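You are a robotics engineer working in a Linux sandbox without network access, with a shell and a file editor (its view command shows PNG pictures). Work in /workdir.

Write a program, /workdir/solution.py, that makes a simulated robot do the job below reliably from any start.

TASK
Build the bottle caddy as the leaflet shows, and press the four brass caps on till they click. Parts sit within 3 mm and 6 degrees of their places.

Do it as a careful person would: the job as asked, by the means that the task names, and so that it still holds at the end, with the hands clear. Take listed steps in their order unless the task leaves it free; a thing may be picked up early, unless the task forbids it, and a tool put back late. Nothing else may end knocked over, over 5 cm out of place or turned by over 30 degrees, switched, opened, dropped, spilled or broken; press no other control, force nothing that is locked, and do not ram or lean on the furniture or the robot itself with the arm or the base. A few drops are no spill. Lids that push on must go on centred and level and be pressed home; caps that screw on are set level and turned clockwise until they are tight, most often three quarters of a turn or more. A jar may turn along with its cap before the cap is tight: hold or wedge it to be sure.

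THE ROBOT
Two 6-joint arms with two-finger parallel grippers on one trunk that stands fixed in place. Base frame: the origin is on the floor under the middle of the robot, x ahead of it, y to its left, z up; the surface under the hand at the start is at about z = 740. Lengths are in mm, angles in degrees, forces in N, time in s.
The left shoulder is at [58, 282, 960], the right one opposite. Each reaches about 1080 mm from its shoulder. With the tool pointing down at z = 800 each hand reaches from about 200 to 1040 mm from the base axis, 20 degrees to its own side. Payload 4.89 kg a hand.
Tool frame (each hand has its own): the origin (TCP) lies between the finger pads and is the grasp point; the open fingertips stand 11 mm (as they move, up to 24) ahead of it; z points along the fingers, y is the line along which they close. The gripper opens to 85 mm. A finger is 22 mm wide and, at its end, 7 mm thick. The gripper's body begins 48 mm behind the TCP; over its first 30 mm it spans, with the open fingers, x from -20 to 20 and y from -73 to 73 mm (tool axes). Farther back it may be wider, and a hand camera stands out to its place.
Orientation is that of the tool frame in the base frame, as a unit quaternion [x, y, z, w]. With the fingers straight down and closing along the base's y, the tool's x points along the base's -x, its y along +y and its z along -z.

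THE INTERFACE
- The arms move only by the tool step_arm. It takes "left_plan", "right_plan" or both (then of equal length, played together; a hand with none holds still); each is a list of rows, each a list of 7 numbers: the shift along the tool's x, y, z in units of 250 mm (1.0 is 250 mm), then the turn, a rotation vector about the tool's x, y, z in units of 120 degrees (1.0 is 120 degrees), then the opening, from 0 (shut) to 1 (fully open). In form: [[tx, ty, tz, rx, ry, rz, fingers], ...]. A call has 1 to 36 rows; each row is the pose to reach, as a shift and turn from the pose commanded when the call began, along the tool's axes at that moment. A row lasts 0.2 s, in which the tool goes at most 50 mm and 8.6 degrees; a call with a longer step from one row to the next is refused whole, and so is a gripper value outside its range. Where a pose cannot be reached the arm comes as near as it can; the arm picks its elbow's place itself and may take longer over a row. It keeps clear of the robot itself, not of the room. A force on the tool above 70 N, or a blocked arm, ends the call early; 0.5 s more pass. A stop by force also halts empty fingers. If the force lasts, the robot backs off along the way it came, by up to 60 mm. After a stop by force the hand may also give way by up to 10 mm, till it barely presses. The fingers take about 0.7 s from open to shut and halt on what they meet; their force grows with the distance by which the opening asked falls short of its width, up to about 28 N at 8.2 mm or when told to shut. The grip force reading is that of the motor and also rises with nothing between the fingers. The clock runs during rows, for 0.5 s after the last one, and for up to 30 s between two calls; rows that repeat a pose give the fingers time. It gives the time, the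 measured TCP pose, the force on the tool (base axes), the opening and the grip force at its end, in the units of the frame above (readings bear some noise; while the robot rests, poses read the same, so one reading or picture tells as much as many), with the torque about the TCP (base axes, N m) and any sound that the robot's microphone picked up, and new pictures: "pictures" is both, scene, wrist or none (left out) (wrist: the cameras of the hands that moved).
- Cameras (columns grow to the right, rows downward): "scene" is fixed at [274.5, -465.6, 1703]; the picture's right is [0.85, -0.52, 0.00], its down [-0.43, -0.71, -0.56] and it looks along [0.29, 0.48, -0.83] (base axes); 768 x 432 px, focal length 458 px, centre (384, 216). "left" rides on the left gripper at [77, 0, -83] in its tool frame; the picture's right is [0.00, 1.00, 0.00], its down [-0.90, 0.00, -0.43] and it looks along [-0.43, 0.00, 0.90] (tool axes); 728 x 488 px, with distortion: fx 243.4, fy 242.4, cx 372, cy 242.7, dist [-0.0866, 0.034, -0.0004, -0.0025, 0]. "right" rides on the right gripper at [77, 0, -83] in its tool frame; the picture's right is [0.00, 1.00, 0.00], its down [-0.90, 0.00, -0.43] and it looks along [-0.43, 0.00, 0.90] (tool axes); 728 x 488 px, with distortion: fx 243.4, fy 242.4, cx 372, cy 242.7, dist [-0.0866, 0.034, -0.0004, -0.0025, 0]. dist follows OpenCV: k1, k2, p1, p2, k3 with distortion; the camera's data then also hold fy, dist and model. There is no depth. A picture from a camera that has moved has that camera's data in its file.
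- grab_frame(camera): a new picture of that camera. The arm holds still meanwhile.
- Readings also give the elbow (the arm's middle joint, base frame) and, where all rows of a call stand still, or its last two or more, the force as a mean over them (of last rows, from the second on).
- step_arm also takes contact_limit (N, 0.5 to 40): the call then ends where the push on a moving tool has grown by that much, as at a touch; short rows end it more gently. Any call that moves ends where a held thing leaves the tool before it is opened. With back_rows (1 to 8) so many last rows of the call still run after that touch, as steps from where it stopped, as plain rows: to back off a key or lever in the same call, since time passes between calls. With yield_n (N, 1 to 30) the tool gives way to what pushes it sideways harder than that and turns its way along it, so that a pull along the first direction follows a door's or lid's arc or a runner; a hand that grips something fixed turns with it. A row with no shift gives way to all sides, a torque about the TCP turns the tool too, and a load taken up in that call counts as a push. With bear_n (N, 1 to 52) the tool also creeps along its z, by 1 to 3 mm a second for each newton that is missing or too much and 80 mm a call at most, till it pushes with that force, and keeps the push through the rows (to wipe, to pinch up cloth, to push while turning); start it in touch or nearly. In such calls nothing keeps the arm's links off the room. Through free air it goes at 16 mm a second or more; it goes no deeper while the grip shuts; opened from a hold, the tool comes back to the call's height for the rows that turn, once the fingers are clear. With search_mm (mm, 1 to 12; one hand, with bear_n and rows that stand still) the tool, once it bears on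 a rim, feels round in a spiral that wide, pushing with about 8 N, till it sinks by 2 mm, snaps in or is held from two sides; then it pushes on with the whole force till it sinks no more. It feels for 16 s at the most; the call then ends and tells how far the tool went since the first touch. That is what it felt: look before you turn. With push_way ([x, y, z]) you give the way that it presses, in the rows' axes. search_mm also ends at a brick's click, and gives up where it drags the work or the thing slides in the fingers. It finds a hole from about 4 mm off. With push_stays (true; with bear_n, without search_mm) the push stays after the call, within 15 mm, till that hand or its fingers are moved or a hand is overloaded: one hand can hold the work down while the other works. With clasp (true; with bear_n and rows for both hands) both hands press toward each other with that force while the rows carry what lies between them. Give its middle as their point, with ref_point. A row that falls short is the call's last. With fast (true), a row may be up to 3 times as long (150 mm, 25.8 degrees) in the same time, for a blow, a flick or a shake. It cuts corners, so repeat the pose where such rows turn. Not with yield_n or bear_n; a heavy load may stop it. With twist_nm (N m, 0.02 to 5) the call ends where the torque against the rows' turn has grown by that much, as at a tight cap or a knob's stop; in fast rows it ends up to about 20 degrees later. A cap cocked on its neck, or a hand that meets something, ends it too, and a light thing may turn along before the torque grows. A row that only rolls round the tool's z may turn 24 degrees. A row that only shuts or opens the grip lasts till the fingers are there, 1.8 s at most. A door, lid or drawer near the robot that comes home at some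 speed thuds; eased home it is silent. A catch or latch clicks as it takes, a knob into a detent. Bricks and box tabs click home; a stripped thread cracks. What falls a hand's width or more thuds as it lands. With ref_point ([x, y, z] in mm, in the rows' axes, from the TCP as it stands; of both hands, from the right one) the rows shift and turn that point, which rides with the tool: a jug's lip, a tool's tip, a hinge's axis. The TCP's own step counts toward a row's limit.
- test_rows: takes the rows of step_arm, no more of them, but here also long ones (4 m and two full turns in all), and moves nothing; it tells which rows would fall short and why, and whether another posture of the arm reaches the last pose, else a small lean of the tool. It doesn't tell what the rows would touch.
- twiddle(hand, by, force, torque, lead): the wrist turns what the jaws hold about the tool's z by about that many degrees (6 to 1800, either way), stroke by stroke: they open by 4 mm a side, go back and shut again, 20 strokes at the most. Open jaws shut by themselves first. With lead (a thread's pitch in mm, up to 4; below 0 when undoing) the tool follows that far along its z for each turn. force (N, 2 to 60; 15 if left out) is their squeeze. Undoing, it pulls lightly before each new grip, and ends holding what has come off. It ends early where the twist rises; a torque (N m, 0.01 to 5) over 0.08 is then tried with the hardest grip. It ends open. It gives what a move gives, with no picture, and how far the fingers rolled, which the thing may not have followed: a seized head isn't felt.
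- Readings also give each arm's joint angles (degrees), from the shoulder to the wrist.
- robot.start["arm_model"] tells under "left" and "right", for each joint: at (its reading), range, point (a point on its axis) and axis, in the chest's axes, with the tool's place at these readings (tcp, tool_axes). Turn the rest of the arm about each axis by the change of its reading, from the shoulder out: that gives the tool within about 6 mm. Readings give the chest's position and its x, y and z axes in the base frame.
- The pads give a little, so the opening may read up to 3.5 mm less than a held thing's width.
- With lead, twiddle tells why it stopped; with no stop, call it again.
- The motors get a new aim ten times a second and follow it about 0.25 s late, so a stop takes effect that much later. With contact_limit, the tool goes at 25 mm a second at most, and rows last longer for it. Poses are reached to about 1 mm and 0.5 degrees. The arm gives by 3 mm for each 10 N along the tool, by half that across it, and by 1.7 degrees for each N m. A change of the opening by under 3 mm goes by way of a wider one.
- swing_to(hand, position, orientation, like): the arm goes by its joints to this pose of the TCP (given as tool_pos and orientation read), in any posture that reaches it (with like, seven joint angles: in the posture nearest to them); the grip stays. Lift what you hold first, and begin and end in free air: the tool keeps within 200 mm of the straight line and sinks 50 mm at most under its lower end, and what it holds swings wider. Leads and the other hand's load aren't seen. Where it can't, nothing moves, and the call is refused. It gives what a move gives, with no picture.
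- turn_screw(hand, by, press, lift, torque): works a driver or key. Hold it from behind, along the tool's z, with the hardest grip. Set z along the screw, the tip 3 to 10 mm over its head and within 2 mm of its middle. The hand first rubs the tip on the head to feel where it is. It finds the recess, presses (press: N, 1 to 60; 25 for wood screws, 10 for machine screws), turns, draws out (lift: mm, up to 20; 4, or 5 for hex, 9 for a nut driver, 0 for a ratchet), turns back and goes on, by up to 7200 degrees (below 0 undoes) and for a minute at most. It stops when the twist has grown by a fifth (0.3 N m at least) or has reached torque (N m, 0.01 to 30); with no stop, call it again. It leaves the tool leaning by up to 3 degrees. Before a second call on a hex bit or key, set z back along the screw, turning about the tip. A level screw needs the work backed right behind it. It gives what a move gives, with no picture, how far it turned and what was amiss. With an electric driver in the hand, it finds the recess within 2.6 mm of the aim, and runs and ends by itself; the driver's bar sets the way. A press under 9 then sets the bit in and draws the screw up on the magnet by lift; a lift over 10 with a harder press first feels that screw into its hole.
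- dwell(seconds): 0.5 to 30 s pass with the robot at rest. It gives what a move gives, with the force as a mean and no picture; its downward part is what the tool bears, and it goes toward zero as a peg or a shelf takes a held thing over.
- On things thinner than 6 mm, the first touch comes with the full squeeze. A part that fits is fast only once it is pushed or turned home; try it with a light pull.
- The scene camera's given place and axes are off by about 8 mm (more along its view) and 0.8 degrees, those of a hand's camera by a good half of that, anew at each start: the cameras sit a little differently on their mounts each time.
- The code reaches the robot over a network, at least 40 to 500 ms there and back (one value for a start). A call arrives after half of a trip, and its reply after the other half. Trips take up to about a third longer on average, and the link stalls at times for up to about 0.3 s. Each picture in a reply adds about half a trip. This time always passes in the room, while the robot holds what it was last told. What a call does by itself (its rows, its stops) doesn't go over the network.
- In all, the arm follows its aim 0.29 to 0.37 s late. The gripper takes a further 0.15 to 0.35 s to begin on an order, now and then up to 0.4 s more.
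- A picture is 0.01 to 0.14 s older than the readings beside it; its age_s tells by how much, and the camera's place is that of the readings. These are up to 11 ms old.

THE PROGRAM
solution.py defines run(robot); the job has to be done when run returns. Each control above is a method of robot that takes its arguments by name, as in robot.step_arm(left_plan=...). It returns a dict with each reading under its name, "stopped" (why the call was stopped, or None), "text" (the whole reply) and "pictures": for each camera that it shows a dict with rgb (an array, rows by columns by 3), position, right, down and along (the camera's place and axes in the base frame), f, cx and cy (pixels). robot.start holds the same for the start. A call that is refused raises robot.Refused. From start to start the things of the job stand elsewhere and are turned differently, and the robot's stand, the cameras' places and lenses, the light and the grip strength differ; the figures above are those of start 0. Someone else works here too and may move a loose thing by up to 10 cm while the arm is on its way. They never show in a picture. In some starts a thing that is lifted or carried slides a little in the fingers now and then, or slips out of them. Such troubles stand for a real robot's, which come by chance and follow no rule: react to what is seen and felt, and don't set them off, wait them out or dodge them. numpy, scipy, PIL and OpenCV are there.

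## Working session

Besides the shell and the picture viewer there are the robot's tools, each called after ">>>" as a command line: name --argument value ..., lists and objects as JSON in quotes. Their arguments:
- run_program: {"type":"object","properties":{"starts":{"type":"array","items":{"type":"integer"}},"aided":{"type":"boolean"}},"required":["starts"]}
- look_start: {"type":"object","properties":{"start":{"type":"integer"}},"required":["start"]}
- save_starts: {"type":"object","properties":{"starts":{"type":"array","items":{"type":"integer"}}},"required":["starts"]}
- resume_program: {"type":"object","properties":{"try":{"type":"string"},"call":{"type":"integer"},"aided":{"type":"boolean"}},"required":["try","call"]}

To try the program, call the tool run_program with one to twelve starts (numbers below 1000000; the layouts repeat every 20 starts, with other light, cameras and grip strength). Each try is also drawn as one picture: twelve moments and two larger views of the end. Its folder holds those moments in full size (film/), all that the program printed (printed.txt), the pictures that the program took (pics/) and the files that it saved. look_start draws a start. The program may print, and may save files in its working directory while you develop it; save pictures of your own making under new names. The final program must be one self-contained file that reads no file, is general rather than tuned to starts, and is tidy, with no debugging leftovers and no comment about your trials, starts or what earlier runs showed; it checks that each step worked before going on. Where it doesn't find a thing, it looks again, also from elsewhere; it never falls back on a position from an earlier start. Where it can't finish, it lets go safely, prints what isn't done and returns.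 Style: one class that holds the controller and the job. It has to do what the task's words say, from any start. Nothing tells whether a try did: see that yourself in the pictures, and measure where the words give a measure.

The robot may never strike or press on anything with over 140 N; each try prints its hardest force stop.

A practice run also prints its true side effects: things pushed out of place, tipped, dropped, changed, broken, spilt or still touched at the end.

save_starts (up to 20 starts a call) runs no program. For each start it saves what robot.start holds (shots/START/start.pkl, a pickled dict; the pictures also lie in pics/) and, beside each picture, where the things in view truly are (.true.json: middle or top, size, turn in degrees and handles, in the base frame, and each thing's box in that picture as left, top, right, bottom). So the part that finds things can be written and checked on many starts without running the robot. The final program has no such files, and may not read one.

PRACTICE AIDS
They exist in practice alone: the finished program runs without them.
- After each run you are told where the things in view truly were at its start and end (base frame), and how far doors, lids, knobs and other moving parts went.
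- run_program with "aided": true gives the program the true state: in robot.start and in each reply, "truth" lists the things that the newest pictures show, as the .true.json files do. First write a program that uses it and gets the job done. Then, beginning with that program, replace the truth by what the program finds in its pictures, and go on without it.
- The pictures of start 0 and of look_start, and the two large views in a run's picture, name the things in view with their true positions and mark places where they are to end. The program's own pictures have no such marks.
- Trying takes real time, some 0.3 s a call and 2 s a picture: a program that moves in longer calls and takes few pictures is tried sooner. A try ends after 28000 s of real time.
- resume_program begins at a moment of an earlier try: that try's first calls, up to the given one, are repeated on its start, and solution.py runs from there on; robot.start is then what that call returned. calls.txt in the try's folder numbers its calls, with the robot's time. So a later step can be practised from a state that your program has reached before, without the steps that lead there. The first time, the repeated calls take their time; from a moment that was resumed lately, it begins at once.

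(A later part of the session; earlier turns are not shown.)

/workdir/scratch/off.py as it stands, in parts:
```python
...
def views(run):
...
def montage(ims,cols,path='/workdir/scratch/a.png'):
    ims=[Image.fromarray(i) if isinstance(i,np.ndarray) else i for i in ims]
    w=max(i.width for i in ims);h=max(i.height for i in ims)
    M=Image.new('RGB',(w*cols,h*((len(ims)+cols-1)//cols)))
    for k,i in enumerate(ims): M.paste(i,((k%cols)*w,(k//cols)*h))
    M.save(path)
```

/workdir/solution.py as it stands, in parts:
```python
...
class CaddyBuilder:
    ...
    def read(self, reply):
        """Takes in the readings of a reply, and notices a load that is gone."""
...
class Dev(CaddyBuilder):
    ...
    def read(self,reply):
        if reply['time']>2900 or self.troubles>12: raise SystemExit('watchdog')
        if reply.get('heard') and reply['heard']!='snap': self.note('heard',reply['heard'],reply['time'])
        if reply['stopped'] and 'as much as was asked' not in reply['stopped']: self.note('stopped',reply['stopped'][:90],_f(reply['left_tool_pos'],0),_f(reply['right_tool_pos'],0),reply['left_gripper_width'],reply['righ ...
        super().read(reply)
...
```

```bash
cd /workdir; grep -n "^!!" runs/014_start111/printed.txt | cut -c1-200 | head -90
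```

```text
386:!! 550.0 long side relay long side  limit inf 11s left [-102 0 81] z[0.7 0.0 -0.7] t6 o20 c22.9 to [610 343 750] yaw -180 tilt 0 c26.2
513:!! 720.9 short side TROUBLE the short side does not sit well
533:!! 759.8 short side trace short side 6 views 97+8 [760 56 760] yaw 97 tilt 0 sup 0.83 n 439 69s 
552:!! 827.7 short side trace short side 6 views 105+8 [765 57 760] yaw 97 tilt 3 sup 0.69 n 440 40s 
553:!! 827.7 short side neighbour gone divider 4
572:!! 893.8 short side trace divider 4 views 113+8 [902 -31 812] yaw 85 tilt 147 sup 0.60 n 710 26s 
591:!! 958.4 short side trace divider 4 views 121+8 [868 42 746] yaw -95 tilt 31 sup 0.59 n 865 41s 
610:!! 1019.9 short side trace divider 4 views 129+8 [866 32 747] yaw 84 tilt 32 sup 0.57 n 735 91s 
629:!! 1089.1 short side trace divider 4 views 137+8 [868 42 745] yaw -95 tilt 31 sup 0.56 n 920 39s 
648:!! 1153.5 short side trace divider 4 views 145+8 [862 -27 746] yaw -95 tilt 32 sup 0.49 n 717 57s 
667:!! 1217.4 short side trace divider 4 views 153+8 [678 45 753] yaw 97 tilt 13 sup 0.89 n 615 60s 
668:!! 1217.4 short side in base 
669:!! 1217.4 short side relay short side early limit inf 3s left [0 0 75] z[0.0 0.0 -1.0] t6 o20 c1.7 to [610 195 750] yaw -180 tilt 0 c2.9
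719:!! 1335.1 short side trace short side 6 views 165+8 [610 195 751] yaw -180 tilt 0 sup 0.92 n 669 40s 
738:!! 1403.1 short side trace short side 6 views 173+8 [610 195 750] yaw -180 tilt 0 sup 0.90 n 707 44s 
739:!! 1403.1 short side in rack 
740:!! 1403.1 short side neighbour gone post 12
759:!! 1473.6 short side trace post 12 views 181+8 [871 -43 770] yaw -25 tilt 92 sup 0.48 n 585 53s 
778:!! 1546.2 short side trace post 12 views 189+8 [901 222 799] yaw -117 tilt 108 sup 0.38 n 611 44s 
797:!! 1616.7 short side trace post 12 views 197+8 [874 36 770] yaw 179 tilt 88 sup 0.45 n 531 43s 
816:!! 1688.3 short side trace post 12 views 205+8 [659 387 786] yaw 173 tilt 92 sup 0.53 n 623 49s 
833:!! 1754.3 short side trace post 12 views 213+7 [756 139 760] yaw -172 tilt 0 sup 0.54 n 512 40s 
852:!! 1827.0 short side trace post 12 views 220+8 [751 136 760] yaw -172 tilt 0 sup 0.49 n 696 40s 
871:!! 1896.9 short side trace post 12 views 228+8 [869 -43 754] yaw 77 tilt 91 sup 0.54 n 506 42s 
890:!! 1967.8 short side trace post 12 views 236+8 [749 136 759] yaw -82 tilt 0 sup 0.58 n 584 29s 
909:!! 2037.2 short side trace post 12 views 244+8 [878 47 770] yaw -74 tilt 89 sup 0.52 n 567 36s 
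928:!! 2110.4 short side trace post 12 views 252+8 [554 240 792] yaw -10 tilt 90 sup 0.35 n 511 28s 
947:!! 2179.9 short side trace post 12 views 260+8 [641 -194 760] yaw 90 tilt 1 sup 0.19 n 960 25s 
966:!! 2249.3 short side trace post 12 views 268+8 [888 41 812] yaw -40 tilt 90 sup 0.47 n 478 25s 
985:!! 2316.7 short side trace post 12 views 276+8 [893 38 812] yaw -58 tilt 90 sup 0.36 n 784 34s 
1006:!! 2390.6 short side trace post 12 views 284+8 [150 -548 797] yaw 56 tilt 173 sup 0.17 n 654 21s 
1007:!! 2390.6 short side GIVE UP a post is nowhere on the table 
```

View /workdir/runs/014_start111/film.png

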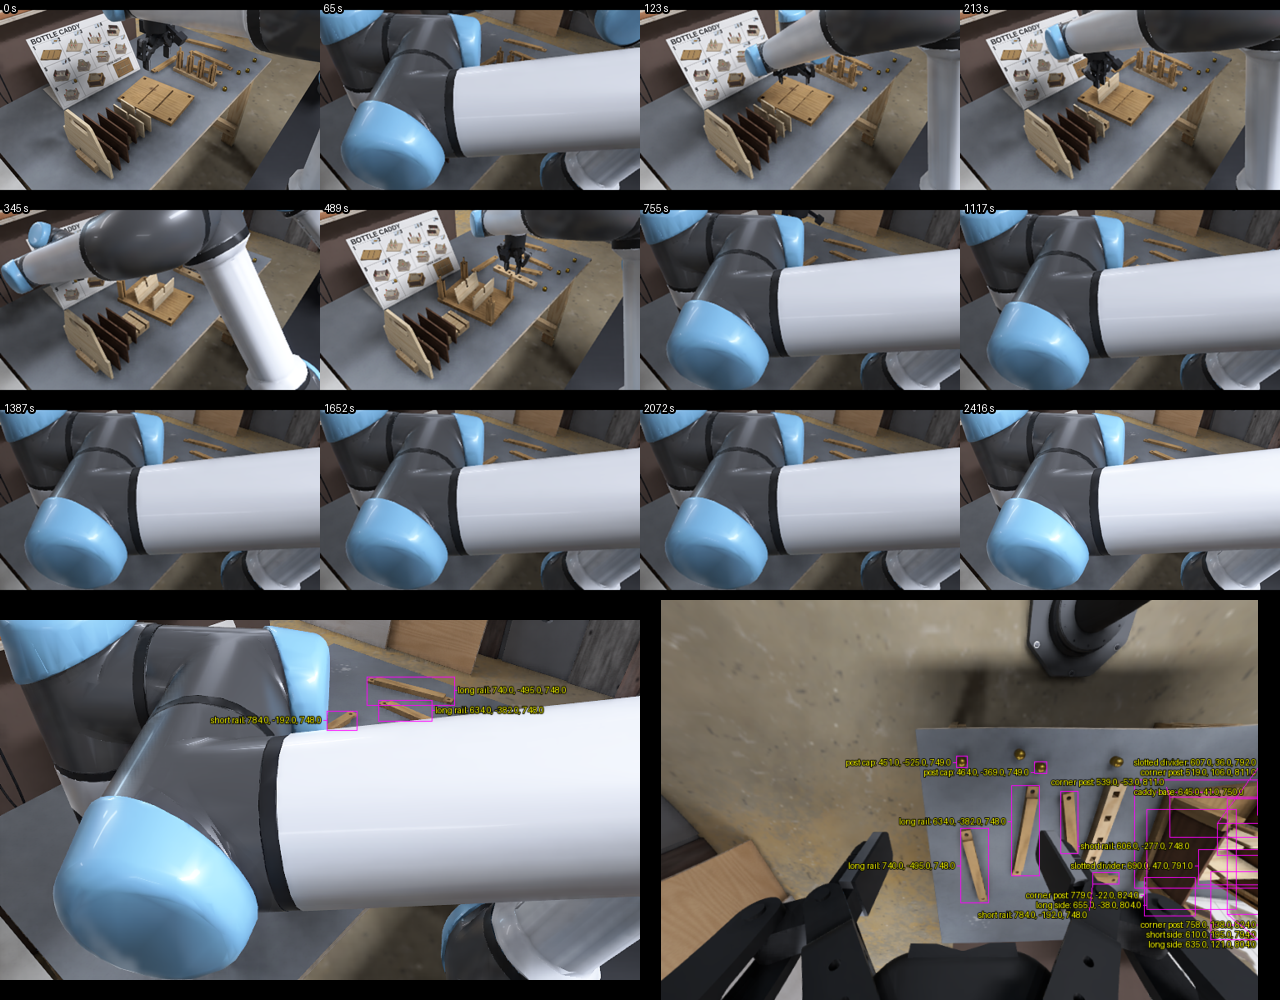

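```bash
cd /workdir; sed -n 440,514p runs/014_start111/printed.txt | cut -c1-190; echo ......; sed -n 667,700p runs/014_start111/printed.txt | cut -c1-190
```

```text
  view 85 right
  grip 1 0 d [-0.0 0.0 -0.5 -0.0 0.1 -0.0] n 240 sup 0.85
  INSERT long side
    l 632.2 2 [643.9 -38.3 926.6] yaw 7.3 d [-0.4 1.0 -0.1] F [-0.1 0.3 -0.5] w 6.2 rel [0.2 -0.9 92.9 0.1 0.1 0.1]   
    l 633.4 2 [644.2 -39.1 926.4] yaw 7.3 d [-0.3 0.7 -0.4] F [0.1 -0.6 -0.6] w 6.2 rel [-0.0 -0.1 92.7 0.1 0.1 0.1]   
    l 634.9 3 [644.2 -39.1 926.4] yaw 7.3 d [-0.3 0.7 -0.4] F [0.1 -0.1 -0.8] w 6.2 rel [-0.0 -0.1 92.7 0.1 0.1 0.1]   
    l 637.3 8 [643.9 -40.3 918.4] yaw 7.3 d [-0.6 -0.5 -0.7] F [0.2 -0.2 -0.6] w 6.2 rel [0.4 1.1 84.7 0.1 0.1 0.1]   4
    l 638.5 2 [643.9 -40.3 918.4] yaw 7.3 d [-0.7 0.3 -0.7] F [-0.8 0.5 -0.8] w 6.2 rel [0.4 1.1 84.7 0.1 0.1 0.1]   
    l 645.2 29 [644.1 -40.1 836.6] yaw 7.3 d [-0.5 0.5 -0.8] F [-0.5 0.2 -1.9] w 6.2 rel [0.3 0.9 2.9 0.1 -0.0 0.1]   4
    l 647.1 9 [644.0 -40.2 833.9] yaw 7.3 d [-0.6 0.4 5.4] F [0.8 -0.4 0.5] w 6.2 rel [0.3 1.0 0.2 0.1 0.1 0.1] CONTACT  4
  INSERTED 16
    l 649.1 6 [644.0 -40.2 833.9] yaw 7.3 d [0.0 0.0 0.0] F [-0.0 0.1 -0.0] w 10.0    
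    l 650.6 2 [644.0 -40.2 833.9] yaw 7.3 d [0.0 0.0 0.0] F [0.0 0.1 0.0] w 20.2    
    l 652.4 5 [645.0 -39.6 904.4] yaw 7.3 d [1.0 0.5 0.5] F [-0.5 -0.2 0.0] w 20.2    
  view 86 right
  measure base 1 d [0.0 0.5 -0.0 0.0 0.0 0.0] n 701 sup 0.83  
  measure long side 9 d [0.0 -0.0 0.0 0.0 -0.0 0.0] n 0 sup 0.00 UNSEEN vs seat [-0.0 0.6 0.0 0.0 -0.0 -0.1]
    r 657.6 19 [423.0 -518.9 1044.8] yaw -0.2 d [3.0 1.1 -5.2] F [0.3 0.2 -0.1] w 85.3    
    l 659.3 4 [654.9 -129.1 936.1] yaw 7.3 d [-0.6 0.2 2.0] F [0.6 0.3 0.3] w 20.2    
  view 87 left
  measure base 1 d [-0.1 -0.6 0.0 0.0 -0.0 0.0] n 2100 sup 0.75  
  measure long side 9 d [-0.0 -0.1 -0.8 0.6 0.0 -0.0] n 127 sup 0.94  vs seat [-0.0 0.5 -0.8 0.6 0.0 -0.1]
== INSTALL short side [117 0 0] t 659.3
    l 663.4 10 [611.2 196.8 950.5] yaw -0.2 d [1.3 -2.5 2.6] F [0.0 -0.7 -0.6] w 20.2    
  view 88 left
  measure short side 6 d [0.4 0.2 -0.1 0.1 0.1 -0.0] n 163 sup 0.90  
    l 665.3 4 [610.1 267.5 897.2] yaw -0.2 d [0.5 -1.6 4.3] F [-0.4 1.3 -0.5] w 20.2    
  view 89 left
  measure short side 6 d [-0.0 0.1 0.0 -0.1 0.0 0.1] n 274 sup 0.95  
    l 666.9 2 [610.9 267.8 871.2] yaw -0.2 d [1.3 -1.2 3.3] F [0.2 0.5 -0.1] w 20.2    
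    l 668.1 2 [610.0 268.6 868.3] yaw -0.2 d [1.5 -1.4 3.0] F [0.1 -0.3 -0.3] w 20.2    
    l 670.9 2 [610.0 269.7 824.4] yaw -0.2 d [1.5 -0.3 2.0] F [0.8 -0.3 0.0] w 20.2    5
    l 672.7 2 [610.0 269.5 824.4] yaw -0.1 d [1.5 -0.5 2.0] F [0.0 -0.2 -0.0] w 5.9    
    l 674.4 4 [609.8 269.5 858.9] yaw -0.1 d [1.3 -0.5 1.5] F [0.8 1.2 -0.9] w 5.9    
    l 679.1 19 [829.2 63.6 994.4] yaw -82.7 d [0.7 -0.8 0.4] F [0.0 -0.4 -0.2] w 5.9    
  view 90 left
  measure base 1 d [-0.4 -0.1 0.0 -0.0 0.0 -0.1] n 1369 sup 0.63  
  measure post 12 d [-0.1 0.0 -0.0 0.1 -0.2 -0.4] n 76 sup 0.82  vs seat [-0.3 0.6 -0.2 0.1 0.0 -0.2]
  measure post 13 d [-0.2 -0.3 -0.0 0.0 0.1 -0.1] n 174 sup 0.80  vs seat [-0.9 -0.4 0.2 -0.1 -0.1 0.1]
    r 684.0 14 [599.1 -36.9 979.3] yaw 29.7 d [2.3 0.6 -2.5] F [0.5 -0.1 -0.1] w 85.3    
  view 91 right
  grip 1 0 d [-0.5 0.0 -0.0 -0.0 -0.1 -0.0] n 170 sup 0.92
    l 686.5 6 [759.8 54.9 947.2] yaw -82.7 d [1.0 -0.3 1.2] F [0.6 0.3 -0.2] w 5.9    
  view 92 left
  measure base 1 d [-0.1 -0.0 0.0 -0.0 0.0 0.1] n 2657 sup 0.63  
  measure post 12 d [-0.3 0.2 -0.0 -0.2 -0.0 -0.3] n 112 sup 0.88  vs seat [-0.6 0.8 -0.2 -0.1 0.0 -0.6]
  measure post 13 d [-0.2 -0.0 -0.0 0.1 0.2 0.0] n 178 sup 0.79  vs seat [-1.1 -0.4 0.2 0.0 0.1 0.1]
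    r 689.6 2 [599.2 -37.3 980.0] yaw 29.9 d [2.4 0.3 -1.8] F [-0.1 -0.2 0.6] w 85.3    
  view 93 right
  grip 1 0 d [-1.1 0.0 0.2 -0.0 0.4 -0.0] n 205 sup 0.91
  INSERT short side
    l 691.4 2 [759.3 55.8 929.1] yaw -83.2 d [0.6 -0.4 1.9] F [-0.5 -0.4 -0.1] w 5.9 rel [-0.6 -0.4 94.9 0.1 0.1 -0.4]   
    l 692.8 3 [759.2 55.8 929.0] yaw -83.2 d [0.5 -0.4 1.8] F [0.1 0.0 -0.6] w 5.9 rel [-0.6 -0.3 94.8 0.1 0.1 -0.4]   
    l 695.7 10 [759.2 55.8 918.4] yaw -83.2 d [0.5 -0.4 1.0] F [0.2 -0.5 -0.6] w 5.9 rel [-0.6 -0.3 84.2 0.1 0.1 -0.4]   4
    l 696.9 2 [759.9 54.9 918.1] yaw -83.2 d [0.4 -1.4 0.7] F [0.5 0.3 -0.9] w 5.9 rel [-1.6 -0.9 83.9 0.1 0.1 -0.4]   
    l 703.4 28 [759.9 56.6 836.2] yaw -83.1 d [0.4 0.3 -0.3] F [0.5 0.2 -1.6] w 5.9 rel [0.3 -1.1 2.0 0.1 -0.1 -0.3]   4
    l 705.2 8 [760.0 56.4 834.4] yaw -83.1 d [0.5 0.1 6.0] F [0.0 -0.3 0.3] w 5.9 rel [0.1 -1.0 0.2 0.2 -0.1 -0.3] CONTACT  4
  INSERTED 16
    l 707.2 6 [760.3 56.1 834.4] yaw -83.1 d [0.3 -0.3 0.0] F [-0.1 -0.1 0.1] w 10.0    
    l 708.9 2 [760.3 56.1 834.4] yaw -83.1 d [0.3 -0.3 0.0] F [-0.1 -0.0 0.1] w 19.9    
    l 710.7 5 [760.8 55.7 903.7] yaw -83.1 d [0.5 -0.8 -0.7] F [-0.5 -0.3 -0.9] w 19.9    
  view 94 right
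  measure base 1 d [1.1 -0.2 -0.0 0.0 -0.0 0.0] n 942 sup 0.63  
  measure short side 6 d [-0.0 -0.0 0.0 -0.0 0.0 -0.0] n 0 sup 0.00 UNSEEN vs seat [-0.9 -0.5 0.0 0.0 0.0 -0.1]
    r 715.4 14 [421.8 -518.8 1043.8] yaw -0.1 d [1.8 1.2 -6.2] F [0.5 -0.3 0.1] w 85.3    
    l 717.0 4 [670.7 43.1 934.3] yaw -83.1 d [-0.4 -2.7 -0.5] F [0.8 0.7 -0.5] w 19.9    
  view 95 left
  measure base 1 d [-0.2 0.2 0.0 -0.0 0.0 -0.1] n 2388 sup 0.67  
  measure short side 6 d [0.0 -2.0 -3.5 5.7 0.2 0.0] n 88 sup 0.91  vs seat [-0.9 -2.5 -3.5 5.7 0.2 -0.1]
    l 720.9 6 [849.2 67.0 934.5] yaw -83.1 d [-0.6 -0.4 0.5] F [-0.4 -0.3 0.4] w 19.9    
  view 96 left
  measure base 1 d [-0.2 -0.1 0.0 -0.0 0.0 0.0] n 3601 sup 0.62  
  measure short side 6 d [-0.0 1.7 2.9 0.1 -0.1 0.0] n 176 sup 0.67  vs seat [-0.9 -1.0 -0.4 5.8 0.2 -0.1]
!! 720.9 short side TROUBLE the short side does not sit well
Trouble: the short side does not sit well.
......
!! 1217.4 short side trace divider 4 views 153+8 [678 45 753] yaw 97 tilt 13 sup 0.89 n 615 60s 
!! 1217.4 short side in base 
!! 1217.4 short side relay short side early limit inf 3s left [0 0 75] z[0.0 0.0 -1.0] t6 o20 c1.7 to [610 195 750] yaw -180 tilt 0 c2.9
    r 1248.3 18 [420.4 -521.3 1041.4] yaw -0.2 d [0.4 -1.3 -8.6] F [0.6 0.3 0.7] w 85.3    
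    l 1252.5 16 [751.6 55.1 957.1] yaw -82.5 d [-1.7 -0.3 -0.1] F [-0.2 0.6 0.5] w 85.3    
    l 1254.3 2 [751.6 55.3 957.2] yaw -82.5 d [-1.7 -0.1 -0.0] F [-0.0 0.1 -0.0] w 19.6    
  view 161 left
  measure short side 6 d [0.0 -0.0 -0.1 0.0 0.0 0.0] n 88 sup 0.69  
    l 1256.1 3 [755.8 55.1 902.4] yaw -82.4 d [-0.8 -0.8 0.1] F [0.5 0.0 0.1] w 19.6    
  view 162 left
  measure short side 6 d [0.0 0.2 -0.1 -0.0 0.0 -0.0] n 176 sup 0.66  
    l 1257.8 2 [755.6 55.9 877.1] yaw -82.5 d [-2.2 -0.2 -0.1] F [0.6 0.0 -0.3] w 19.6    
    l 1259.1 2 [757.7 56.3 877.1] yaw -82.4 d [-1.6 0.0 -0.2] F [-0.4 -0.8 0.1] w 19.6    
    l 1261.8 2 [760.9 57.3 835.6] yaw -82.5 d [-0.9 0.6 1.2] F [0.0 0.4 0.5] w 19.6    5
    l 1263.0 2 [761.3 56.9 833.7] yaw -82.5 d [-0.6 0.2 0.5] F [-0.6 0.2 -0.3] w 19.6    5
    l 1264.7 2 [758.5 56.5 833.6] yaw -82.6 d [-3.4 -0.2 0.4] F [-4.9 -0.1 1.2] w 6.5    
    l 1266.3 4 [759.6 56.6 864.5] yaw -82.6 d [-2.3 -0.1 -3.7] F [-4.0 -0.1 -4.0] w 6.5    
    l 1271.5 21 [610.5 195.1 890.2] yaw 0.2 d [0.8 -0.2 -0.1] F [0.3 -0.2 -0.2] w 6.0    
    r 1275.9 17 [611.2 6.5 1018.8] yaw 89.9 d [1.6 1.2 -2.1] F [0.6 -0.2 0.5] w 85.3    
  view 163 left
  view 164 right
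  grip 1 0 d [-0.3 0.0 -1.2 -0.0 -0.1 -0.0] n 103 sup 1.00
  INSERT short side
    l 1277.7 2 [609.5 194.0 846.9] yaw 0.2 d [-0.2 -1.3 -1.4] F [0.1 -0.8 -0.5] w 6.0 rel [-0.3 1.3 22.6 -0.0 0.4 0.2]   
    l 1278.9 2 [609.9 195.6 847.8] yaw 0.2 d [0.1 -0.5 -1.4] F [0.3 0.4 -0.5] w 6.0 rel [-0.7 -0.3 23.5 -0.0 0.4 0.2]   
    l 1280.4 3 [609.9 195.6 847.8] yaw 0.2 d [0.1 -0.5 -1.4] F [-0.0 -0.0 -0.2] w 6.0 rel [-0.7 -0.3 23.5 -0.0 0.4 0.2]   
    l 1282.8 8 [609.5 195.7 841.3] yaw 0.2 d [-0.3 -0.4 -0.4] F [0.0 -0.4 0.6] w 6.0 rel [-0.3 -0.4 17.0 -0.0 0.4 0.2]   4
    l 1284.8 6 [608.7 196.0 827.0] yaw 0.1 d [-1.1 -0.1 -0.8] F [0.2 -2.7 -0.1] w 6.0 rel [0.5 -0.4 2.7 0.2 0.4 0.1]   4
    l 1287.0 9 [609.3 196.0 823.3] yaw 0.1 d [-0.5 -0.1 4.2] F [0.7 -0.1 -0.2] w 6.0 rel [0.2 -0.2 -1.0 0.3 0.2 0.1] CONTACT  4
  INSERTED 11
    l 1289.0 6 [609.2 195.9 823.4] yaw 0.1 d [-0.1 -0.1 0.1] F [0.1 -0.1 -0.1] w 9.9    
    l 1290.6 2 [609.2 195.9 823.4] yaw 0.1 d [-0.1 -0.1 0.1] F [0.1 -0.2 -0.0] w 20.0    
    l 1292.5 5 [609.2 196.0 894.0] yaw 0.1 d [-0.1 -0.4 0.7] F [0.2 1.1 1.0] w 20.0    
    r 1296.8 17 [419.9 -518.5 1043.9] yaw -0.2 d [-0.1 1.5 -6.1] F [0.3 -0.2 -0.1] w 85.3    
```

```bash
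cd /workdir; cat scratch/off.py; cat src/dev_log.py
```

```text
import sys,glob,pickle,json,re,importlib
sys.path.insert(0,'/workdir')
import numpy as np,cv2
from PIL import Image,ImageDraw
from types import SimpleNamespace
np.set_printoptions(precision=2,suppress=True,linewidth=200)
def views(run):
    run='/workdir/runs/'+run
    M=pickle.load(open(run+'/metas.pkl','rb'))
    files={h:sorted(glob.glob(f'{run}/pics/*_{h}.png'),key=lambda f:int(f.split('/')[-1].split('_')[0])) for h in('left','right')}
    out=[]
    class V(SimpleNamespace):
        def __getattr__(s,k):
            if k=='rgb': s.rgb=np.array(Image.open(s.file).convert('RGB')); return s.rgb
            raise AttributeError(k)
    k={'left':0,'right':0}
    cnt={h:sum(m['hand']==h for m in M) for h in k}
    for h in k: k[h]=len(files[h])-cnt[h]
    for i,m in enumerate(M):
        v=V(**m);v.index=i;v.file=files[m['hand']][k[m['hand']]];k[m['hand']]+=1;out.append(v)
    return out
def truth(start):
    T=json.load(open(f'/workdir/shots/{start%20}/pics/000_scene.true.json'))['things']; return T
def overlay(S,view,items,others=(),scale=1,crop=None):
    im=Image.fromarray(view.rgb)
    crop=crop or (0,0,728,488)
    im=im.crop(crop);im=im.resize((int(im.width*scale),int(im.height*scale)),Image.BICUBIC);d=ImageDraw.Draw(im)
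    for k,(form,T) in enumerate(items):
        e=S.visible_edges(view,form,T,others)
        for u,v in (e.pixels-crop[:2]+0.5)*scale: d.rectangle([u-.5,v-.5,u+.4,v+.4],fill=[(0,255,0),(255,0,255),(0,255,255),(255,0,0)][k%4])
    return im
def montage(ims,cols,path='/workdir/scratch/a.png'):
    ims=[Image.fromarray(i) if isinstance(i,np.ndarray) else i for i in ims]
    w=max(i.width for i in ims);h=max(i.height for i in ims)
    M=Image.new('RGB',(w*cols,h*((len(ims)+cols-1)//cols)))
    for k,i in enumerate(ims): M.paste(i,((k%cols)*w,(k//cols)*h))
    M.save(path)

import pickle as _pickle, time as _time, traceback as _tb
def _K(t): return {'corner post':'post','slotted divider':'divider','handle board':'handle','caddy base':'base','post cap':'cap'}.get(t['name'],t['name'])
def _P(t): return pose((*t['centre'][:2],t['foot_top_z'][0]+(13 if 'post' in t['name'] else 20 if 'base' in t['name'] else 0)),t['yaw'])
def _f(a,n=1): return '['+' '.join('%.*f'%(n,x) for x in np.ravel(a))+']'
def _p(m): return '%s yaw %.0f tilt %.0f'%(_f(m[:3,3],0),yaw_of(m),tilt_of(m))
def _h(h): return '%s %s z%s t%d o%d c%.1f'%(h.hand,_f(h.grasp.pose[:3,3],0),_f(h.grasp.pose[:3,2],1),h.grasp.thickness,getattr(h,'opening',0),h.cost)
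class Dev(CaddyBuilder):
    def __init__(self, robot):
        self.metas=[]; self.tag=''; self.truth=None; self.goal=None; self.states={}; self.troubles=0; self.marks=[]
        np.set_printoptions(precision=2,suppress=True,linewidth=200)
        super().__init__(robot)
    def add(self,*a):
        t=super().add(*a); t.number=len(self.things)-1; return t
    def note(self,*a):
        print('!!',self.reply['time'],self.tag,*a)
    def look(self,hand):
        r=self.robot.grab_frame(camera=hand); self.truth=r.get('truth')
        if r.get('heard'): self.note('heard in look',r['heard'])
        return self.view_of(hand,r['pictures'][hand])
    def view_of(self,hand,picture):
        v=super().view_of(hand,picture)
        m={k:x for k,x in vars(v).items() if k!='rgb'}; m['tag']=self.tag; m['time']=self.reply['time']; m['width']=self.width[hand]; m['truth']=self.truth
        m['things']=[(t.kind,t.pose,t.grip,t.seat) for t in self.things]; m['holders']=[(t.holder and t.holder.number,t.lost) for t in self.things]
        v.index=len(self.metas); self.metas.append(m)
        print('  view',v.index,hand)
        self.check_truth(hand)
        return v
    def read(self,reply):
        if reply['time']>2900 or self.troubles>12: raise SystemExit('watchdog')
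        if reply.get('heard') and reply['heard']!='snap': self.note('heard',reply['heard'],reply['time'])
        if reply['stopped'] and 'as much as was asked' not in reply['stopped']: self.note('stopped',reply['stopped'][:90],_f(reply['left_tool_pos'],0),_f(reply['right_tool_pos'],0),reply['left_gripper_width'],reply['right_gripper_width'])
        super().read(reply)
    def play(self,hand,poses,opening=None,**o):
        r=super().play(hand,poses,opening,**o)
        extra={k:v for k,v in self.reply.items() if not k.startswith(('left','right','chest','stopped')) and k not in('text','pictures','truth','time','stopped','arm_model')}
        rel=''
        if self.goal is not None and self.load[hand]: rel='rel '+_f(offset(self.goal,self.load[hand].pose),1)
        print('   ',hand[0],self.reply['time'],len(poses),_f(self.tool[hand][:3,3]),'yaw %.1f'%yaw_of(self.tool[hand]@DOWN),'d',_f(self.tool[hand][:3,3]-poses[-1][:3,3]),'F',_f(self.force[hand]),'w',self.width[hand],rel,('CONTACT' if r and 'as much as was asked' in r else r) or '',extra or '',o.get('contact_limit',''))
        if r=='the pose was not reached': self.note('not reached',hand,_f(self.tool[hand][:3,3]-poses[-1][:3,3]),_f(self.force[hand]),_p(poses[-1]@DOWN),self.reply.get('text','')[:150].replace('\n',' '))
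        return r
    def route(self,hand,target):
        t=_time.time();r=super().route(hand,target)
        if r is None or _time.time()-t>3: print('  route',hand,_f(target[:3,3]),r and len(r),'%.1fs'%(_time.time()-t))
        return r
    def park(self,hand):
        sw=self.robot.swing_to if hasattr(self.robot,'swing_to') else None
        if _tb.extract_stack()[-2].name=='go': self.note('no way at first',hand,_p(self.aim[hand]@DOWN))
        super().park(hand)
        if length(offset(self.aim[hand],PARKED[hand]))>1e-6 and self.aim[hand] is self.tool[hand]: self.note('SWUNG',hand,_p(self.aim[hand]@DOWN))
    def sightings(self,thing,views,area):
        r=super().sightings(thing,views,area)
        print('  sightings',thing.kind,[_f((*m[:2,3],yaw_of(m)),0) for m in r]); return r
    def survey(self,shift=(0,0)):
        if self.metas: self.note('survey',shift)
        return super().survey(shift)
    def measure(self,thing,views,spread,point=(0,0,0),**k):
        b=thing.pose;f=super().measure(thing,views,spread,point,**k)
        print('  measure',thing.kind,thing.number,'d',_f(offset(b@pose(point),f.pose@pose(point))),'n %d sup %.2f'%(f.count,f.support),'' if f.seen else 'UNSEEN',
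              'vs seat '+_f(offset(self.base.pose@thing.seat@pose(point),f.pose@pose(point))) if thing.seat is not None else '')
        return f
    def measure_grip(self,views,part,tool,widen,slide):
        f=super().measure_grip(views,part,tool,widen,slide)
        print('  grip',widen,slide,'d',_f(offset(np.eye(4),inverse(tool)@f.pose@inverse(part.grip))),'n %d sup %.2f'%(f.count,f.support))
        return f
    def update_grip(self,hand,*a,**k):
        b=self.load[hand].grip; super().update_grip(hand,*a,**k)
        d=offset(np.eye(4),self.load[hand].grip@inverse(b))[[0,2,4]]
        if np.abs(d).max()>3: self.note('slid',_f(d))
        self.check_truth(hand,'after update')
    def check_truth(self,hand,tag=''):
        L=self.load[hand]
        if L and self.truth:
            c=placed(L.pose,(L.form.skin.min(0)+L.form.skin.max(0))/2)
            T=sorted((t for t in self.truth if _K(t)==L.kind),key=lambda t:length(c-t['centre']))
            if T and length(c-T[0]['centre'])<35: print('     truth of load in tool axes',_f(self.tool[hand][:3,:3].T@(T[0]['centre']-c)),'tilt',T[0].get('tilt'),'own tilt %.1f'%tilt_of(L.pose),tag)
    def post_watcher(self,hand,*a):
        r=super().post_watcher(hand,*a)
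        if not r: self.note('no watcher')
        return r
    def insert(self,hand,goal,*a,**k):
        self.goal=goal; print('  INSERT',self.load[hand].kind); t=self.reply['time']
        try: super().insert(hand,goal,*a,**k)
        finally: self.goal=None
        print('  INSERTED %.0f'%(self.reply['time']-t))
    def slide_in(self,hand,goal,*a):
        super().slide_in(hand,goal,*a)
        if self.height_over(hand,goal)>3 and not self.clicked: self.note('stuck at %.1f'%self.height_over(hand,goal))
    def plan_relay(self,part,holds,seat=None):
        t=_time.time(); p=super().plan_relay(part,holds,seat)
        self.note('relay',part.kind,'early' if seat is None else '','limit %.0f'%getattr(self,'limit',0),'%.0fs'%(_time.time()-t),*(['NO PLAN'] if p is None else [_h(p.hold),'to',_p(p.goal),'c%.1f'%p.cost]+(['GIVER',_h(p.giver)] if p.giver else [])))
        return p
    def trace(self,part,views,*g):
        t=_time.time(); f=super().trace(part,views,*g); tr=''
        c=placed(f.pose,(part.form.skin.min(0)+part.form.skin.max(0))/2)
        T=sorted((t for m in self.metas[-len(views):] for t in m['truth'] or () if _K(t)==part.kind),key=lambda t:length(c-t['centre']))
        if T: tr='truth off %.1f tilt %s'%(length(c-T[0]['centre']),T[0].get('tilt'))
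        self.note('trace',part.kind,part.number,'views %d+%d'%(len(self.metas)-len(views),len(views)),_p(f.pose),'sup %.2f n %d %.0fs'%(f.support,f.count,_time.time()-t),tr)
        return f
    def take_in(self,part):
        super().take_in(part)
        if part.holder: self.note('in',part.holder.kind,'seated' if part.seat is not None else '')
    def lose(self,thing):
        if not thing.lost and _tb.extract_stack()[-2].name=='check_neighbours': self.note('neighbour gone',thing.kind,thing.number)
        super().lose(thing)
    def close_on(self,hand,tool,hover):
        if _tb.extract_stack()[-2].name=='straighten': self.note('STRAIGHTEN')
        return super().close_on(hand,tool,hover)
    def calibrate_camera(self,hand):
        self.tag='cal'; r=super().calibrate_camera(hand)
        print('mount',hand,_f(offset(MOUNT,self.mount[hand]),2),'base',_f(self.base.pose[:3,3],2),yaw_of(self.base.pose)); return r
    def take_stock(self):
        self.tag='survey'; super().take_stock()
        for t in self.things: print('  thing',t.number,t.kind,_f((*t.pose[:3,3],yaw_of(t.pose))))
    def snapshot(self):
        self.states[self.reply['time']]=_pickle.dumps(dict(shoulder=self.shoulder,table=self.table,mount=self.mount,aim=self.aim,opening=self.opening,twists=self.twists,tried=self.tried,
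            load={h:p and p.number for h,p in self.load.items()},
            things=[{**{k:v for k,v in vars(t).items() if k!='form'},'holder':t.holder and t.holder.number} for t in self.things]))
    def relay(self,part,seat=None,limit=np.inf):
        self.snapshot(); self.limit=limit; return super().relay(part,seat,limit)
    def install(self,kind,seat):
        self.tag=kind; print('== INSTALL',kind,_f(seat[:3,3],0),'t',self.reply['time'])
        return super().install(kind,seat)
    def advance(self):
        self.snapshot()
        try: super().advance()
        except (RuntimeError,self.robot.Refused) as e: self.note('TROUBLE',e); self.troubles+=1; raise
        except LookupError as e: self.note('GIVE UP',e,_tb.format_exc() if type(e) is not LookupError else ''); raise
    def save(self):
        _pickle.dump(self.metas,open('metas.pkl','wb')); _pickle.dump(self.states,open('states.pkl','wb'))
        print('='*3200)
    def restore(self,blob):
        st=_pickle.loads(blob)
        for k in ('mount','aim','opening','twists','table','shoulder','tried'): setattr(self,k,st[k])
        for t,d in zip(self.things,st['things']):
            vars(t).update(d); t.form=SHAPES[t.kind]; t.holder=None if d['holder'] is None else self.things[d['holder']]
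        self.load={h:None if n is None else self.things[n] for h,n in st['load'].items()}
        self.take_stock=lambda:None; self.calibrated=True

def run(robot):
    if 'STATE' in globals():
        import base64,zlib
        robot.start=dict(robot.start); robot.start.update(robot.dwell(seconds=0.5)); robot.start.setdefault('arm_model',{h:{'point':[[60,s*420,0]]} for h,s in (('left',1),('right',-1))})
    c=Dev(robot)
    if 'STATE' in globals(): c.restore(zlib.decompress(base64.b64decode(STATE)))
    try: c.build(); c.finish()
    except SystemExit: print('!! WATCHDOG')
    except Exception: print('!!',_tb.format_exc())
    finally: c.save()
```

```bash
cd /workdir; cat src/b_vision.py
```

```text
# ---------------------------------------------------------------- pictures

CELL = 2.0
LINEAR = ((np.arange(256) / 255) ** 2.2).astype(np.float32)


def project(view, points, camera=None):
    """Pixels of points, and which of them lie inside the picture."""
    camera = view.camera if camera is None else camera
    local = (points - camera[:3, 3]) @ camera[:3, :3]
    depth = np.maximum(local[..., 2], 1e-3)
    x, y = np.clip(local[..., 0] / depth, -3, 3), np.clip(local[..., 1] / depth, -3, 3)
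    k1, k2, p1, p2, k3 = view.dist
    r = x * x + y * y
    radial = 1 + r * (k1 + r * (k2 + r * k3))
    u = (x * radial + 2 * p1 * x * y + p2 * (r + 2 * x * x)) * view.focal[0] + view.centre[0]
    v = (y * radial + p1 * (r + 2 * y * y) + 2 * p2 * x * y) * view.focal[1] + view.centre[1]
    rows, columns = view.rgb.shape[:2]
    return np.stack([u, v], -1), (local[..., 2] > 20) & (u > 5) & (u < columns - 6) & (v > 5) & (v < rows - 6)


def sample(image, pixels):
    pixels = pixels.astype(np.float32)
    return cv2.remap(image, pixels[..., 0], pixels[..., 1], cv2.INTER_LINEAR, borderMode=cv2.BORDER_REPLICATE)


def contour(view, cloud):
    """Points and directions along the silhouette of a convex cloud."""
    local = placed(inverse(view.camera), cloud)
    if local[:, 2].min() < 20:
        return np.zeros((0, 3)), np.zeros((0, 3))
    ring = cloud[ConvexHull(local[:, :2] / local[:, 2:], qhull_options="QJ").vertices]
    points, directions = along_edges(loop(ring), 1.5, 0.75)
    first = np.unique(np.round(points / 1.2), axis=0, return_index=True)[1]
    return points[first], directions[first]


def visible_edges(view, form, matrix, others):
    """Edge points of a shape that a view can show: their places, pixels and normals."""
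    pieces = [(placed(matrix, form.points), form.directions @ matrix[:3, :3].T)]
    pieces += [contour(view, placed(matrix, cloud)) for cloud in form.rounds]
    points, directions = (np.concatenate(column) for column in zip(*pieces))
    keep = project(view, points)[1]
    eye = view.camera[:3, 3]
    for bodies, margin in ((bodies_of(form, matrix), -0.25), (view.hands, 1.5), (others, 0.8)):
        keep[keep] = ~hidden(eye, points[keep], bodies, margin)
    points, directions = points[keep], directions[keep]
    pixels = project(view, points)[0]
    tangents = project(view, points + directions)[0] - pixels
    scale = np.linalg.norm(tangents, axis=1)
    normals = tangents[:, ::-1] * (-1, 1) / np.maximum(scale, 1e-6)[:, None]
    # Edges that run side by side within the blur cannot be told apart.
    i, j = cKDTree(pixels).query_pairs(6.0, output_type="ndarray").T
    apart = np.abs(((pixels[j] - pixels[i]) * normals[i]).sum(1))
    twins = (np.abs((normals[i] * normals[j]).sum(1)) > 0.95) & (apart > 1.0) & (apart < 3.2)
    keep = scale > 0.2
    keep[i[twins]] = keep[j[twins]] = False
    return SimpleNamespace(points=points[keep], pixels=pixels[keep], normals=normals[keep],
                           weights=np.minimum(1, scale[keep] * 1.5))


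def steepness(view, edges, reach):
    """How fast the light changes across each edge point, every half pixel to either side,
    and the same as a contrast. A lens blurs light, so edges are placed in linear values."""
    steps = np.arange(-reach - 2, reach + 2.1, 0.5)
    across = edges.pixels[:, None] + steps[:, None] * edges.normals[:, None]
    sideways = (edges.normals[:, ::-1] * (1, -1))[:, None]
    light = LINEAR[view.rgb]
    colours = sum(sample(light, across + k * sideways) for k in (-1.2, 0, 1.2)) / 3
    change = 2 * np.linalg.norm(gaussian_filter1d(colours, 1.6, axis=1, order=1), axis=2)
    return steps, change, 50 * change / (0.012 + gaussian_filter1d(colours.mean(2), 4, axis=1))


def nearest_edge(steps, change, steep, reach):
    """For each profile, where its best edge within reach lies, and how distinct that is (0 to 1)."""
    peaks = np.zeros(change.shape, bool)
    peaks[:, 1:-1] = (change[:, 1:-1] >= change[:, :-2]) & (change[:, 1:-1] > change[:, 2:])
    merit = peaks * (np.abs(steps) <= reach) * np.minimum(steep, 30) * np.exp(-0.5 * (steps / reach) ** 2)
    rows, best = np.arange(len(steep)), merit.argmax(1).clip(1, len(steps) - 2)
    before, top, after = (change[rows, best + k] for k in (-1, 0, 1))
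    place = steps[best] + np.clip(0.25 * (before - after) / np.minimum(before - 2 * top + after, -1e-9), -0.3, 0.3)
    return place, np.clip((steep[rows, best] - 3) / 10, 0, 1) * (merit[rows, best] > 0)


def leverage(view, edges, pivot):
    """Pixels by which each edge point moves across its edge, for each mm and degree about a pivot."""
    local = placed(inverse(pivot), edges.points)
    moved = [project(view, placed(pivot @ nudge(0.05 * axis), local))[0] for axis in np.eye(6)]
    return np.stack([((pixels - edges.pixels) * edges.normals).sum(1) / 0.05 for pixels in moved], 1)


def robust_step(levers, errors, weights, prior, pull, scale):
    """A least squares step that disregards outliers."""
    step = np.zeros(levers.shape[1])
    for _ in range(6):
        trust = weights / (1 + ((errors - levers @ step) / scale) ** 2)
        information = levers.T @ (levers * trust[:, None]) + np.diag(prior)
        step = np.linalg.solve(information, levers.T @ (trust * errors) + prior * pull)
    return step


def best_shift(levers, steep, weights, centre, spread):
    """The change of pose, within twice its spread, that lays most edge points on edges."""
    merit = np.minimum(steep / 20, 1)
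    merit = (merit - 0.6 * gaussian_filter1d(merit, 7, axis=1)) * weights[:, None]
    random = np.random.default_rng(0)
    rows, middle = np.arange(len(merit)), merit.shape[1] // 2
    tries = np.r_[[np.zeros(6)], centre + random.uniform(-2, 2, (3000, 6)) * spread]
    for share in (0.25, 0.1, 0.04, 0.0):
        columns = np.clip(np.rint(2 * tries @ levers.T).astype(int) + middle, 0, 2 * middle)
        scores = merit[rows, columns].sum(1) * np.exp(-0.015 * (((tries - centre) / spread) ** 2).sum(1))
        best = tries[np.argsort(-scores)[:30]]
        tries = np.r_[best, best.repeat(20, 0) + random.normal(0, share, (600, 6)) * spread]
    return best[0]


def fit(views, form, guess, spread, others=(), pivot=None):
    """Fits a shape's pose to the edges in some views.

    spread says how far off the guess may be, in shifts and turns about the pivot (else about the
    guess). The result has the pose, how many edge points should show, and as its support the share
    of them that do; that is cut where the last view, or the edges across one axis, do much worse.
    """
    pivot = guess if pivot is None else pivot
    spread = np.maximum(np.asarray(spread, float), 1e-3)
    rest, delta = inverse(pivot) @ guess, np.zeros(6)
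    for stage in ("wide", "wide", 2.5, 1.5, 1.5):
        frame = pivot @ nudge(delta)
        seen = [(view, visible_edges(view, form, frame @ rest, others)) for view in views]
        seen = [(view, edges) for view, edges in seen if len(edges.points)]
        if sum(len(edges.points) for _, edges in seen) < 8:
            return SimpleNamespace(pose=guess, count=0, support=0.0)
        levers = np.concatenate([leverage(view, edges, frame) for view, edges in seen])
        weights = np.concatenate([edges.weights * view.weight for view, edges in seen])
        reach = stage
        if stage == "wide":
            reach = int(np.clip(2 * np.percentile(np.linalg.norm(levers * spread, axis=1), 90), 3, 40))
        profiles = [steepness(view, edges, reach) for view, edges in seen]
        steps, change, steep = profiles[0][0], *(np.concatenate([each[k] for each in profiles]) for k in (1, 2))
        if stage == "wide":
            some = slice(None, None, len(steep) // 700 + 1)
            step = best_shift(levers[some], steep[some], weights[some], -delta, spread)
        else:
            errors, clear = nearest_edge(steps, change, steep, reach)
            step = robust_step(levers, errors, 0.5 * weights * clear, spread ** -2, -delta, 0.5)
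        delta = offset(pivot, frame @ nudge(step))
    met = np.minimum(1, 2 * clear) * (np.abs(errors - levers @ step) < 0.9)
    newest = weights * (np.arange(len(weights)) >= len(weights) - len(seen[-1][1].points))
    bearing = weights * levers[:, :2].T ** 2 / ((levers[:, :3] ** 2).sum(1) + 1e-9)
    overall = weights @ met / weights.sum()
    newest, *sides = ((share @ met + doubt * overall) / (share.sum() + doubt) for share, doubt in zip((newest, *bearing), (8, 1, 1)))
    return SimpleNamespace(pose=pivot @ nudge(delta) @ rest, count=weights.sum(),
                           support=min(overall, newest + 0.15, min(sides) + 0.2))


def surest(fits):
    return max(fits, key=lambda found: found.support)


def clearest(views, points, others, count):
    """The views that show most of some points, and from nearest; the best comes last."""
    points = points[::len(points) // 60 + 1]

    def merit(view):
        eye = view.camera[:3, 3]
        shown = project(view, points)[1] & ~hidden(eye, points, view.hands + others, 0)
        return shown.mean() ** 3 / length(points.mean(0) - eye)

    return sorted(views, key=merit)[-count:]


def calibrate(views, base, others=()):
    """Finds how a camera sits on its hand, and the base's pose, from views of the base."""
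    change = np.zeros(10)
    prior = np.array([4, 4, 5, 0.6, 0.6, 0.6, 20, 20, 10, 10.0]) ** -2
    for reach in (24, 18, 14, 9, 6, 4, 2.5, 1.5, 1.5):
        mount, matrix = MOUNT @ nudge(change[:6]), base @ pose(change[6:9], change[9])
        rows = []
        for view in views:
            view.camera = view.tool @ mount
            edges = visible_edges(view, SHAPES["base"], matrix, others)
            if len(edges.points):
                errors, clear = nearest_edge(*steepness(view, edges, reach), reach)
                levers = np.c_[-leverage(view, edges, view.camera), leverage(view, edges, matrix)[:, [0, 1, 2, 5]]]
                rows.append((levers, errors, edges.weights * clear, edges.weights))
        levers, errors, trust, _ = (np.concatenate(column) for column in zip(*rows))
        step = robust_step(levers, errors, 0.5 * trust, prior, -change, max(0.4, reach / 5))
        change += step
    supports = [trust @ (np.abs(errors - levers @ step) < 0.9) / weights.sum() for levers, errors, trust, weights in rows]
    return SimpleNamespace(mount=MOUNT @ nudge(change[:6]), pose=base @ pose(change[6:9], change[9]), supports=supports)


def from_above(view, area, height, others=()):
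    """A view redrawn as a map of a level plane, rows along x, and where that map holds."""
    x, y = np.meshgrid(np.arange(*area[0], CELL), np.arange(*area[1], CELL), indexing="ij")
    points = np.stack([x, y, np.full(x.shape, height)], -1)
    pixels, known = project(view, points)
    coarse = points[::3, ::3]
    eye = view.camera[:3, 3]
    covered = hidden(eye, coarse.reshape(-1, 3), view.hands, 4) | hidden(eye, coarse.reshape(-1, 3), others, 2)
    covered = cv2.dilate(covered.reshape(coarse.shape[:2]).astype(np.uint8), np.ones((2, 2), np.uint8), anchor=(0, 0))
    known &= covered.repeat(3, 0).repeat(3, 1)[:x.shape[0], :x.shape[1]] == 0
    known &= np.linalg.norm(points - eye, axis=-1) < 2.2 * (eye[2] - height)
    return sample(view.rgb, pixels).astype(np.float32), known


def tint_map(views, area, height, others=(), channel=0):
    """How much redder (channel 0) or greener (1) than blue each spot of a level plane is, in the view that
    shows it least so: the table is grey, and what stands on that spot looks tinted from everywhere."""
    layers = []
    for view in views:
        colours, known = from_above(view, area, height, others)
        layers.append(np.where(known, (colours[..., channel] - colours[..., 2]) / (colours.sum(2) + 30), np.inf))
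    tint = np.min(layers, 0)
    known = np.isfinite(tint)
    grey = np.percentile(tint[known], 30) if known.any() else 0
    return np.where(known, tint - grey, 0).astype(np.float32)


def white_map(views, area, height):
    """How much whiter than the table each spot of a level plane is in most views, on the scale of a tint."""
    layers = []
    for view in views:
        colours, known = from_above(view, area, height)
        if known.sum() > 5000:
            white = colours.min(2)
            layers.append(np.ma.masked_where(~known, white / (np.median(white[known]) + 1) - 1))
    return 0.4 * np.ma.median(np.ma.stack(layers), 0).filled(0).astype(np.float32)


def peaks(scores, count, apart):
    """The cells with the best scores, some way apart, as far as they stand out."""
    scores, cells = scores.copy(), []
    while len(cells) < count and scores.max() > 0.04:
        cells.append(np.unravel_index(scores.argmax(), scores.shape))
        cv2.circle(scores, (int(cells[-1][1]), int(cells[-1][0])), int(apart / CELL), -1, -1)
    return cells


def rectangles(tint, area, size, count):
    """The likeliest places and turns of a tinted rectangle with grey all round it."""
    long, wide = (max(1, int(side / CELL / 2)) for side in size)
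    rows, columns = tint.shape
    span = int(np.hypot(rows, columns)) + 1
    best, best_yaw = np.full(tint.shape, -1, np.float32), np.zeros(tint.shape)
    for yaw in range(0, 180, 3):
        turn = cv2.getRotationMatrix2D((columns / 2, rows / 2), -yaw, 1)
        turn[:, 2] += ((span - columns) / 2, (span - rows) / 2)
        turned = cv2.warpAffine(np.clip(tint, 0, 0.2), turn, (span, span))

        def patches(half_long, half_wide, *offsets):
            means = cv2.blur(turned, (2 * half_wide + 1, 2 * half_long + 1))
            return [np.roll(means, shift, (0, 1)) for shift in offsets]

        piece, inner = long // 5 + 1, max(1, wide - 2)
        inside = patches(piece, inner, *[(k, 0) for k in np.linspace(piece + 2 - long, long - piece - 2, 5).astype(int)])
        around = patches(long, 2, (0, -wide - 5), (0, wide + 5)) + patches(2, inner, (-long - 5, 0), (long + 5, 0))
        scores = (np.min(inside, 0) + np.mean(inside, 0)) / 2 - np.mean(around, 0)
        scores = cv2.warpAffine(scores, turn, (columns, rows), flags=cv2.WARP_INVERSE_MAP | cv2.INTER_LINEAR)
        best_yaw[scores > best] = yaw
        best = np.maximum(best, scores)
    return [(area[0][0] + CELL * i, area[1][0] + CELL * j, best_yaw[i, j]) for i, j in peaks(best, count, 20)]


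def discs(tint, area, radius, count):
    """The likeliest places of a tinted disc with grey all round it."""
    distance = CELL * np.hypot(*np.mgrid[-12:13, -12:13])
    inside, around = distance < radius - 2, (distance > radius + 5) & (distance < radius + 12)
    scores = cv2.filter2D(tint, -1, (inside / inside.sum() - around / around.sum()).astype(np.float32))
    return [(area[0][0] + CELL * i, area[1][0] + CELL * j, 0) for i, j in peaks(scores, count, 20)]


def candidates(kind, views, area, others):
    """Poses on the table at which a kind of thing may stand, the likeliest first."""
    if kind == "leaflet":
        places = rectangles(white_map(views, area, TABLE + 8), area, (420, 16), 4)
        return [pose((x, y, TABLE), yaw - 90) @ pose((-8, 0, 0)) for x, y, yaw in places]
    if kind == "cap":
        places = discs(tint_map(views, area, TABLE + 9, others, 1), area, CAP_RADIUS, 7)
    else:
        size = np.ptp(SHAPES[kind].skin, axis=0)
        places = rectangles(tint_map(views, area, TABLE + size[2] / 2, others), area, size[:2], 6)
    return [pose((x, y, TABLE - SHAPES[kind].skin[:, 2].min()), yaw) for x, y, yaw in places]
```

```bash
cd /workdir; cat > scratch/u1.py <<'E'
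from off import *
import solution as S
V=views('014_start111')
ims=[]
for i in (94,95,96):
    v=V[i]
    im=Image.fromarray(np.clip((v.rgb/255.)**0.6*255,0,255).astype(np.uint8))
    ims.append(im)
V2=views('014_start108')
import re
txt=open('/workdir/runs/014_start108/printed.txt').read().split('\n')
k=[i for i,l in enumerate(txt) if 'does not sit well' in l][0]
print('\n'.join(l[:170] for l in txt[k-16:k+1]))
montage(ims,2)
E
cd scratch; python3 u1.py
```

```text
  INSERTED 17
    l 762.4 6 [741.9 79.2 834.7] yaw -101.9 d [0.8 -0.8 0.0] F [-0.0 0.1 0.0] w 10.3    
    l 763.9 2 [741.9 79.2 834.7] yaw -101.9 d [0.8 -0.8 0.0] F [0.1 0.1 0.0] w 20.0    
    l 765.8 5 [742.4 78.6 903.7] yaw -101.9 d [1.7 -1.8 -1.0] F [-0.6 -0.1 -0.3] w 20.0    
  view 93 right
  measure base 1 d [1.3 0.4 -0.0 0.0 -0.0 -0.2] n 1182 sup 0.84  
  measure short side 6 d [0.0 -0.0 0.0 0.0 -0.0 -0.0] n 0 sup 0.00 UNSEEN vs seat [-0.3 0.1 0.0 0.0 -0.0 0.2]
    r 770.5 15 [421.9 -520.0 1041.5] yaw 0.1 d [1.9 0.0 -8.5] F [0.8 0.2 0.0] w 85.1    
    l 772.3 4 [653.1 98.3 932.5] yaw -101.9 d [0.6 -0.9 -1.6] F [0.0 -0.2 -0.6] w 20.0    
  view 94 left
  measure base 1 d [-0.2 -0.2 0.0 -0.0 0.0 0.1] n 2706 sup 0.79  
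  measure short side 6 d [0.0 -1.6 -2.4 4.6 0.3 -0.0] n 88 sup 0.84  vs seat [-0.3 -1.6 -2.4 4.6 0.3 0.2]
    l 775.5 6 [830.2 59.9 935.0] yaw -101.9 d [1.5 -2.1 -0.3] F [0.8 1.4 0.3] w 20.0    
  view 95 left
  measure base 1 d [-0.1 -0.1 0.0 -0.0 0.0 0.0] n 4006 sup 0.72  
  measure short side 6 d [-0.0 1.1 1.8 0.0 -0.2 0.1] n 176 sup 0.64  vs seat [-0.2 -0.6 -0.5 4.6 0.1 0.2]
!! 775.5 short side TROUBLE the short side does not sit well
```

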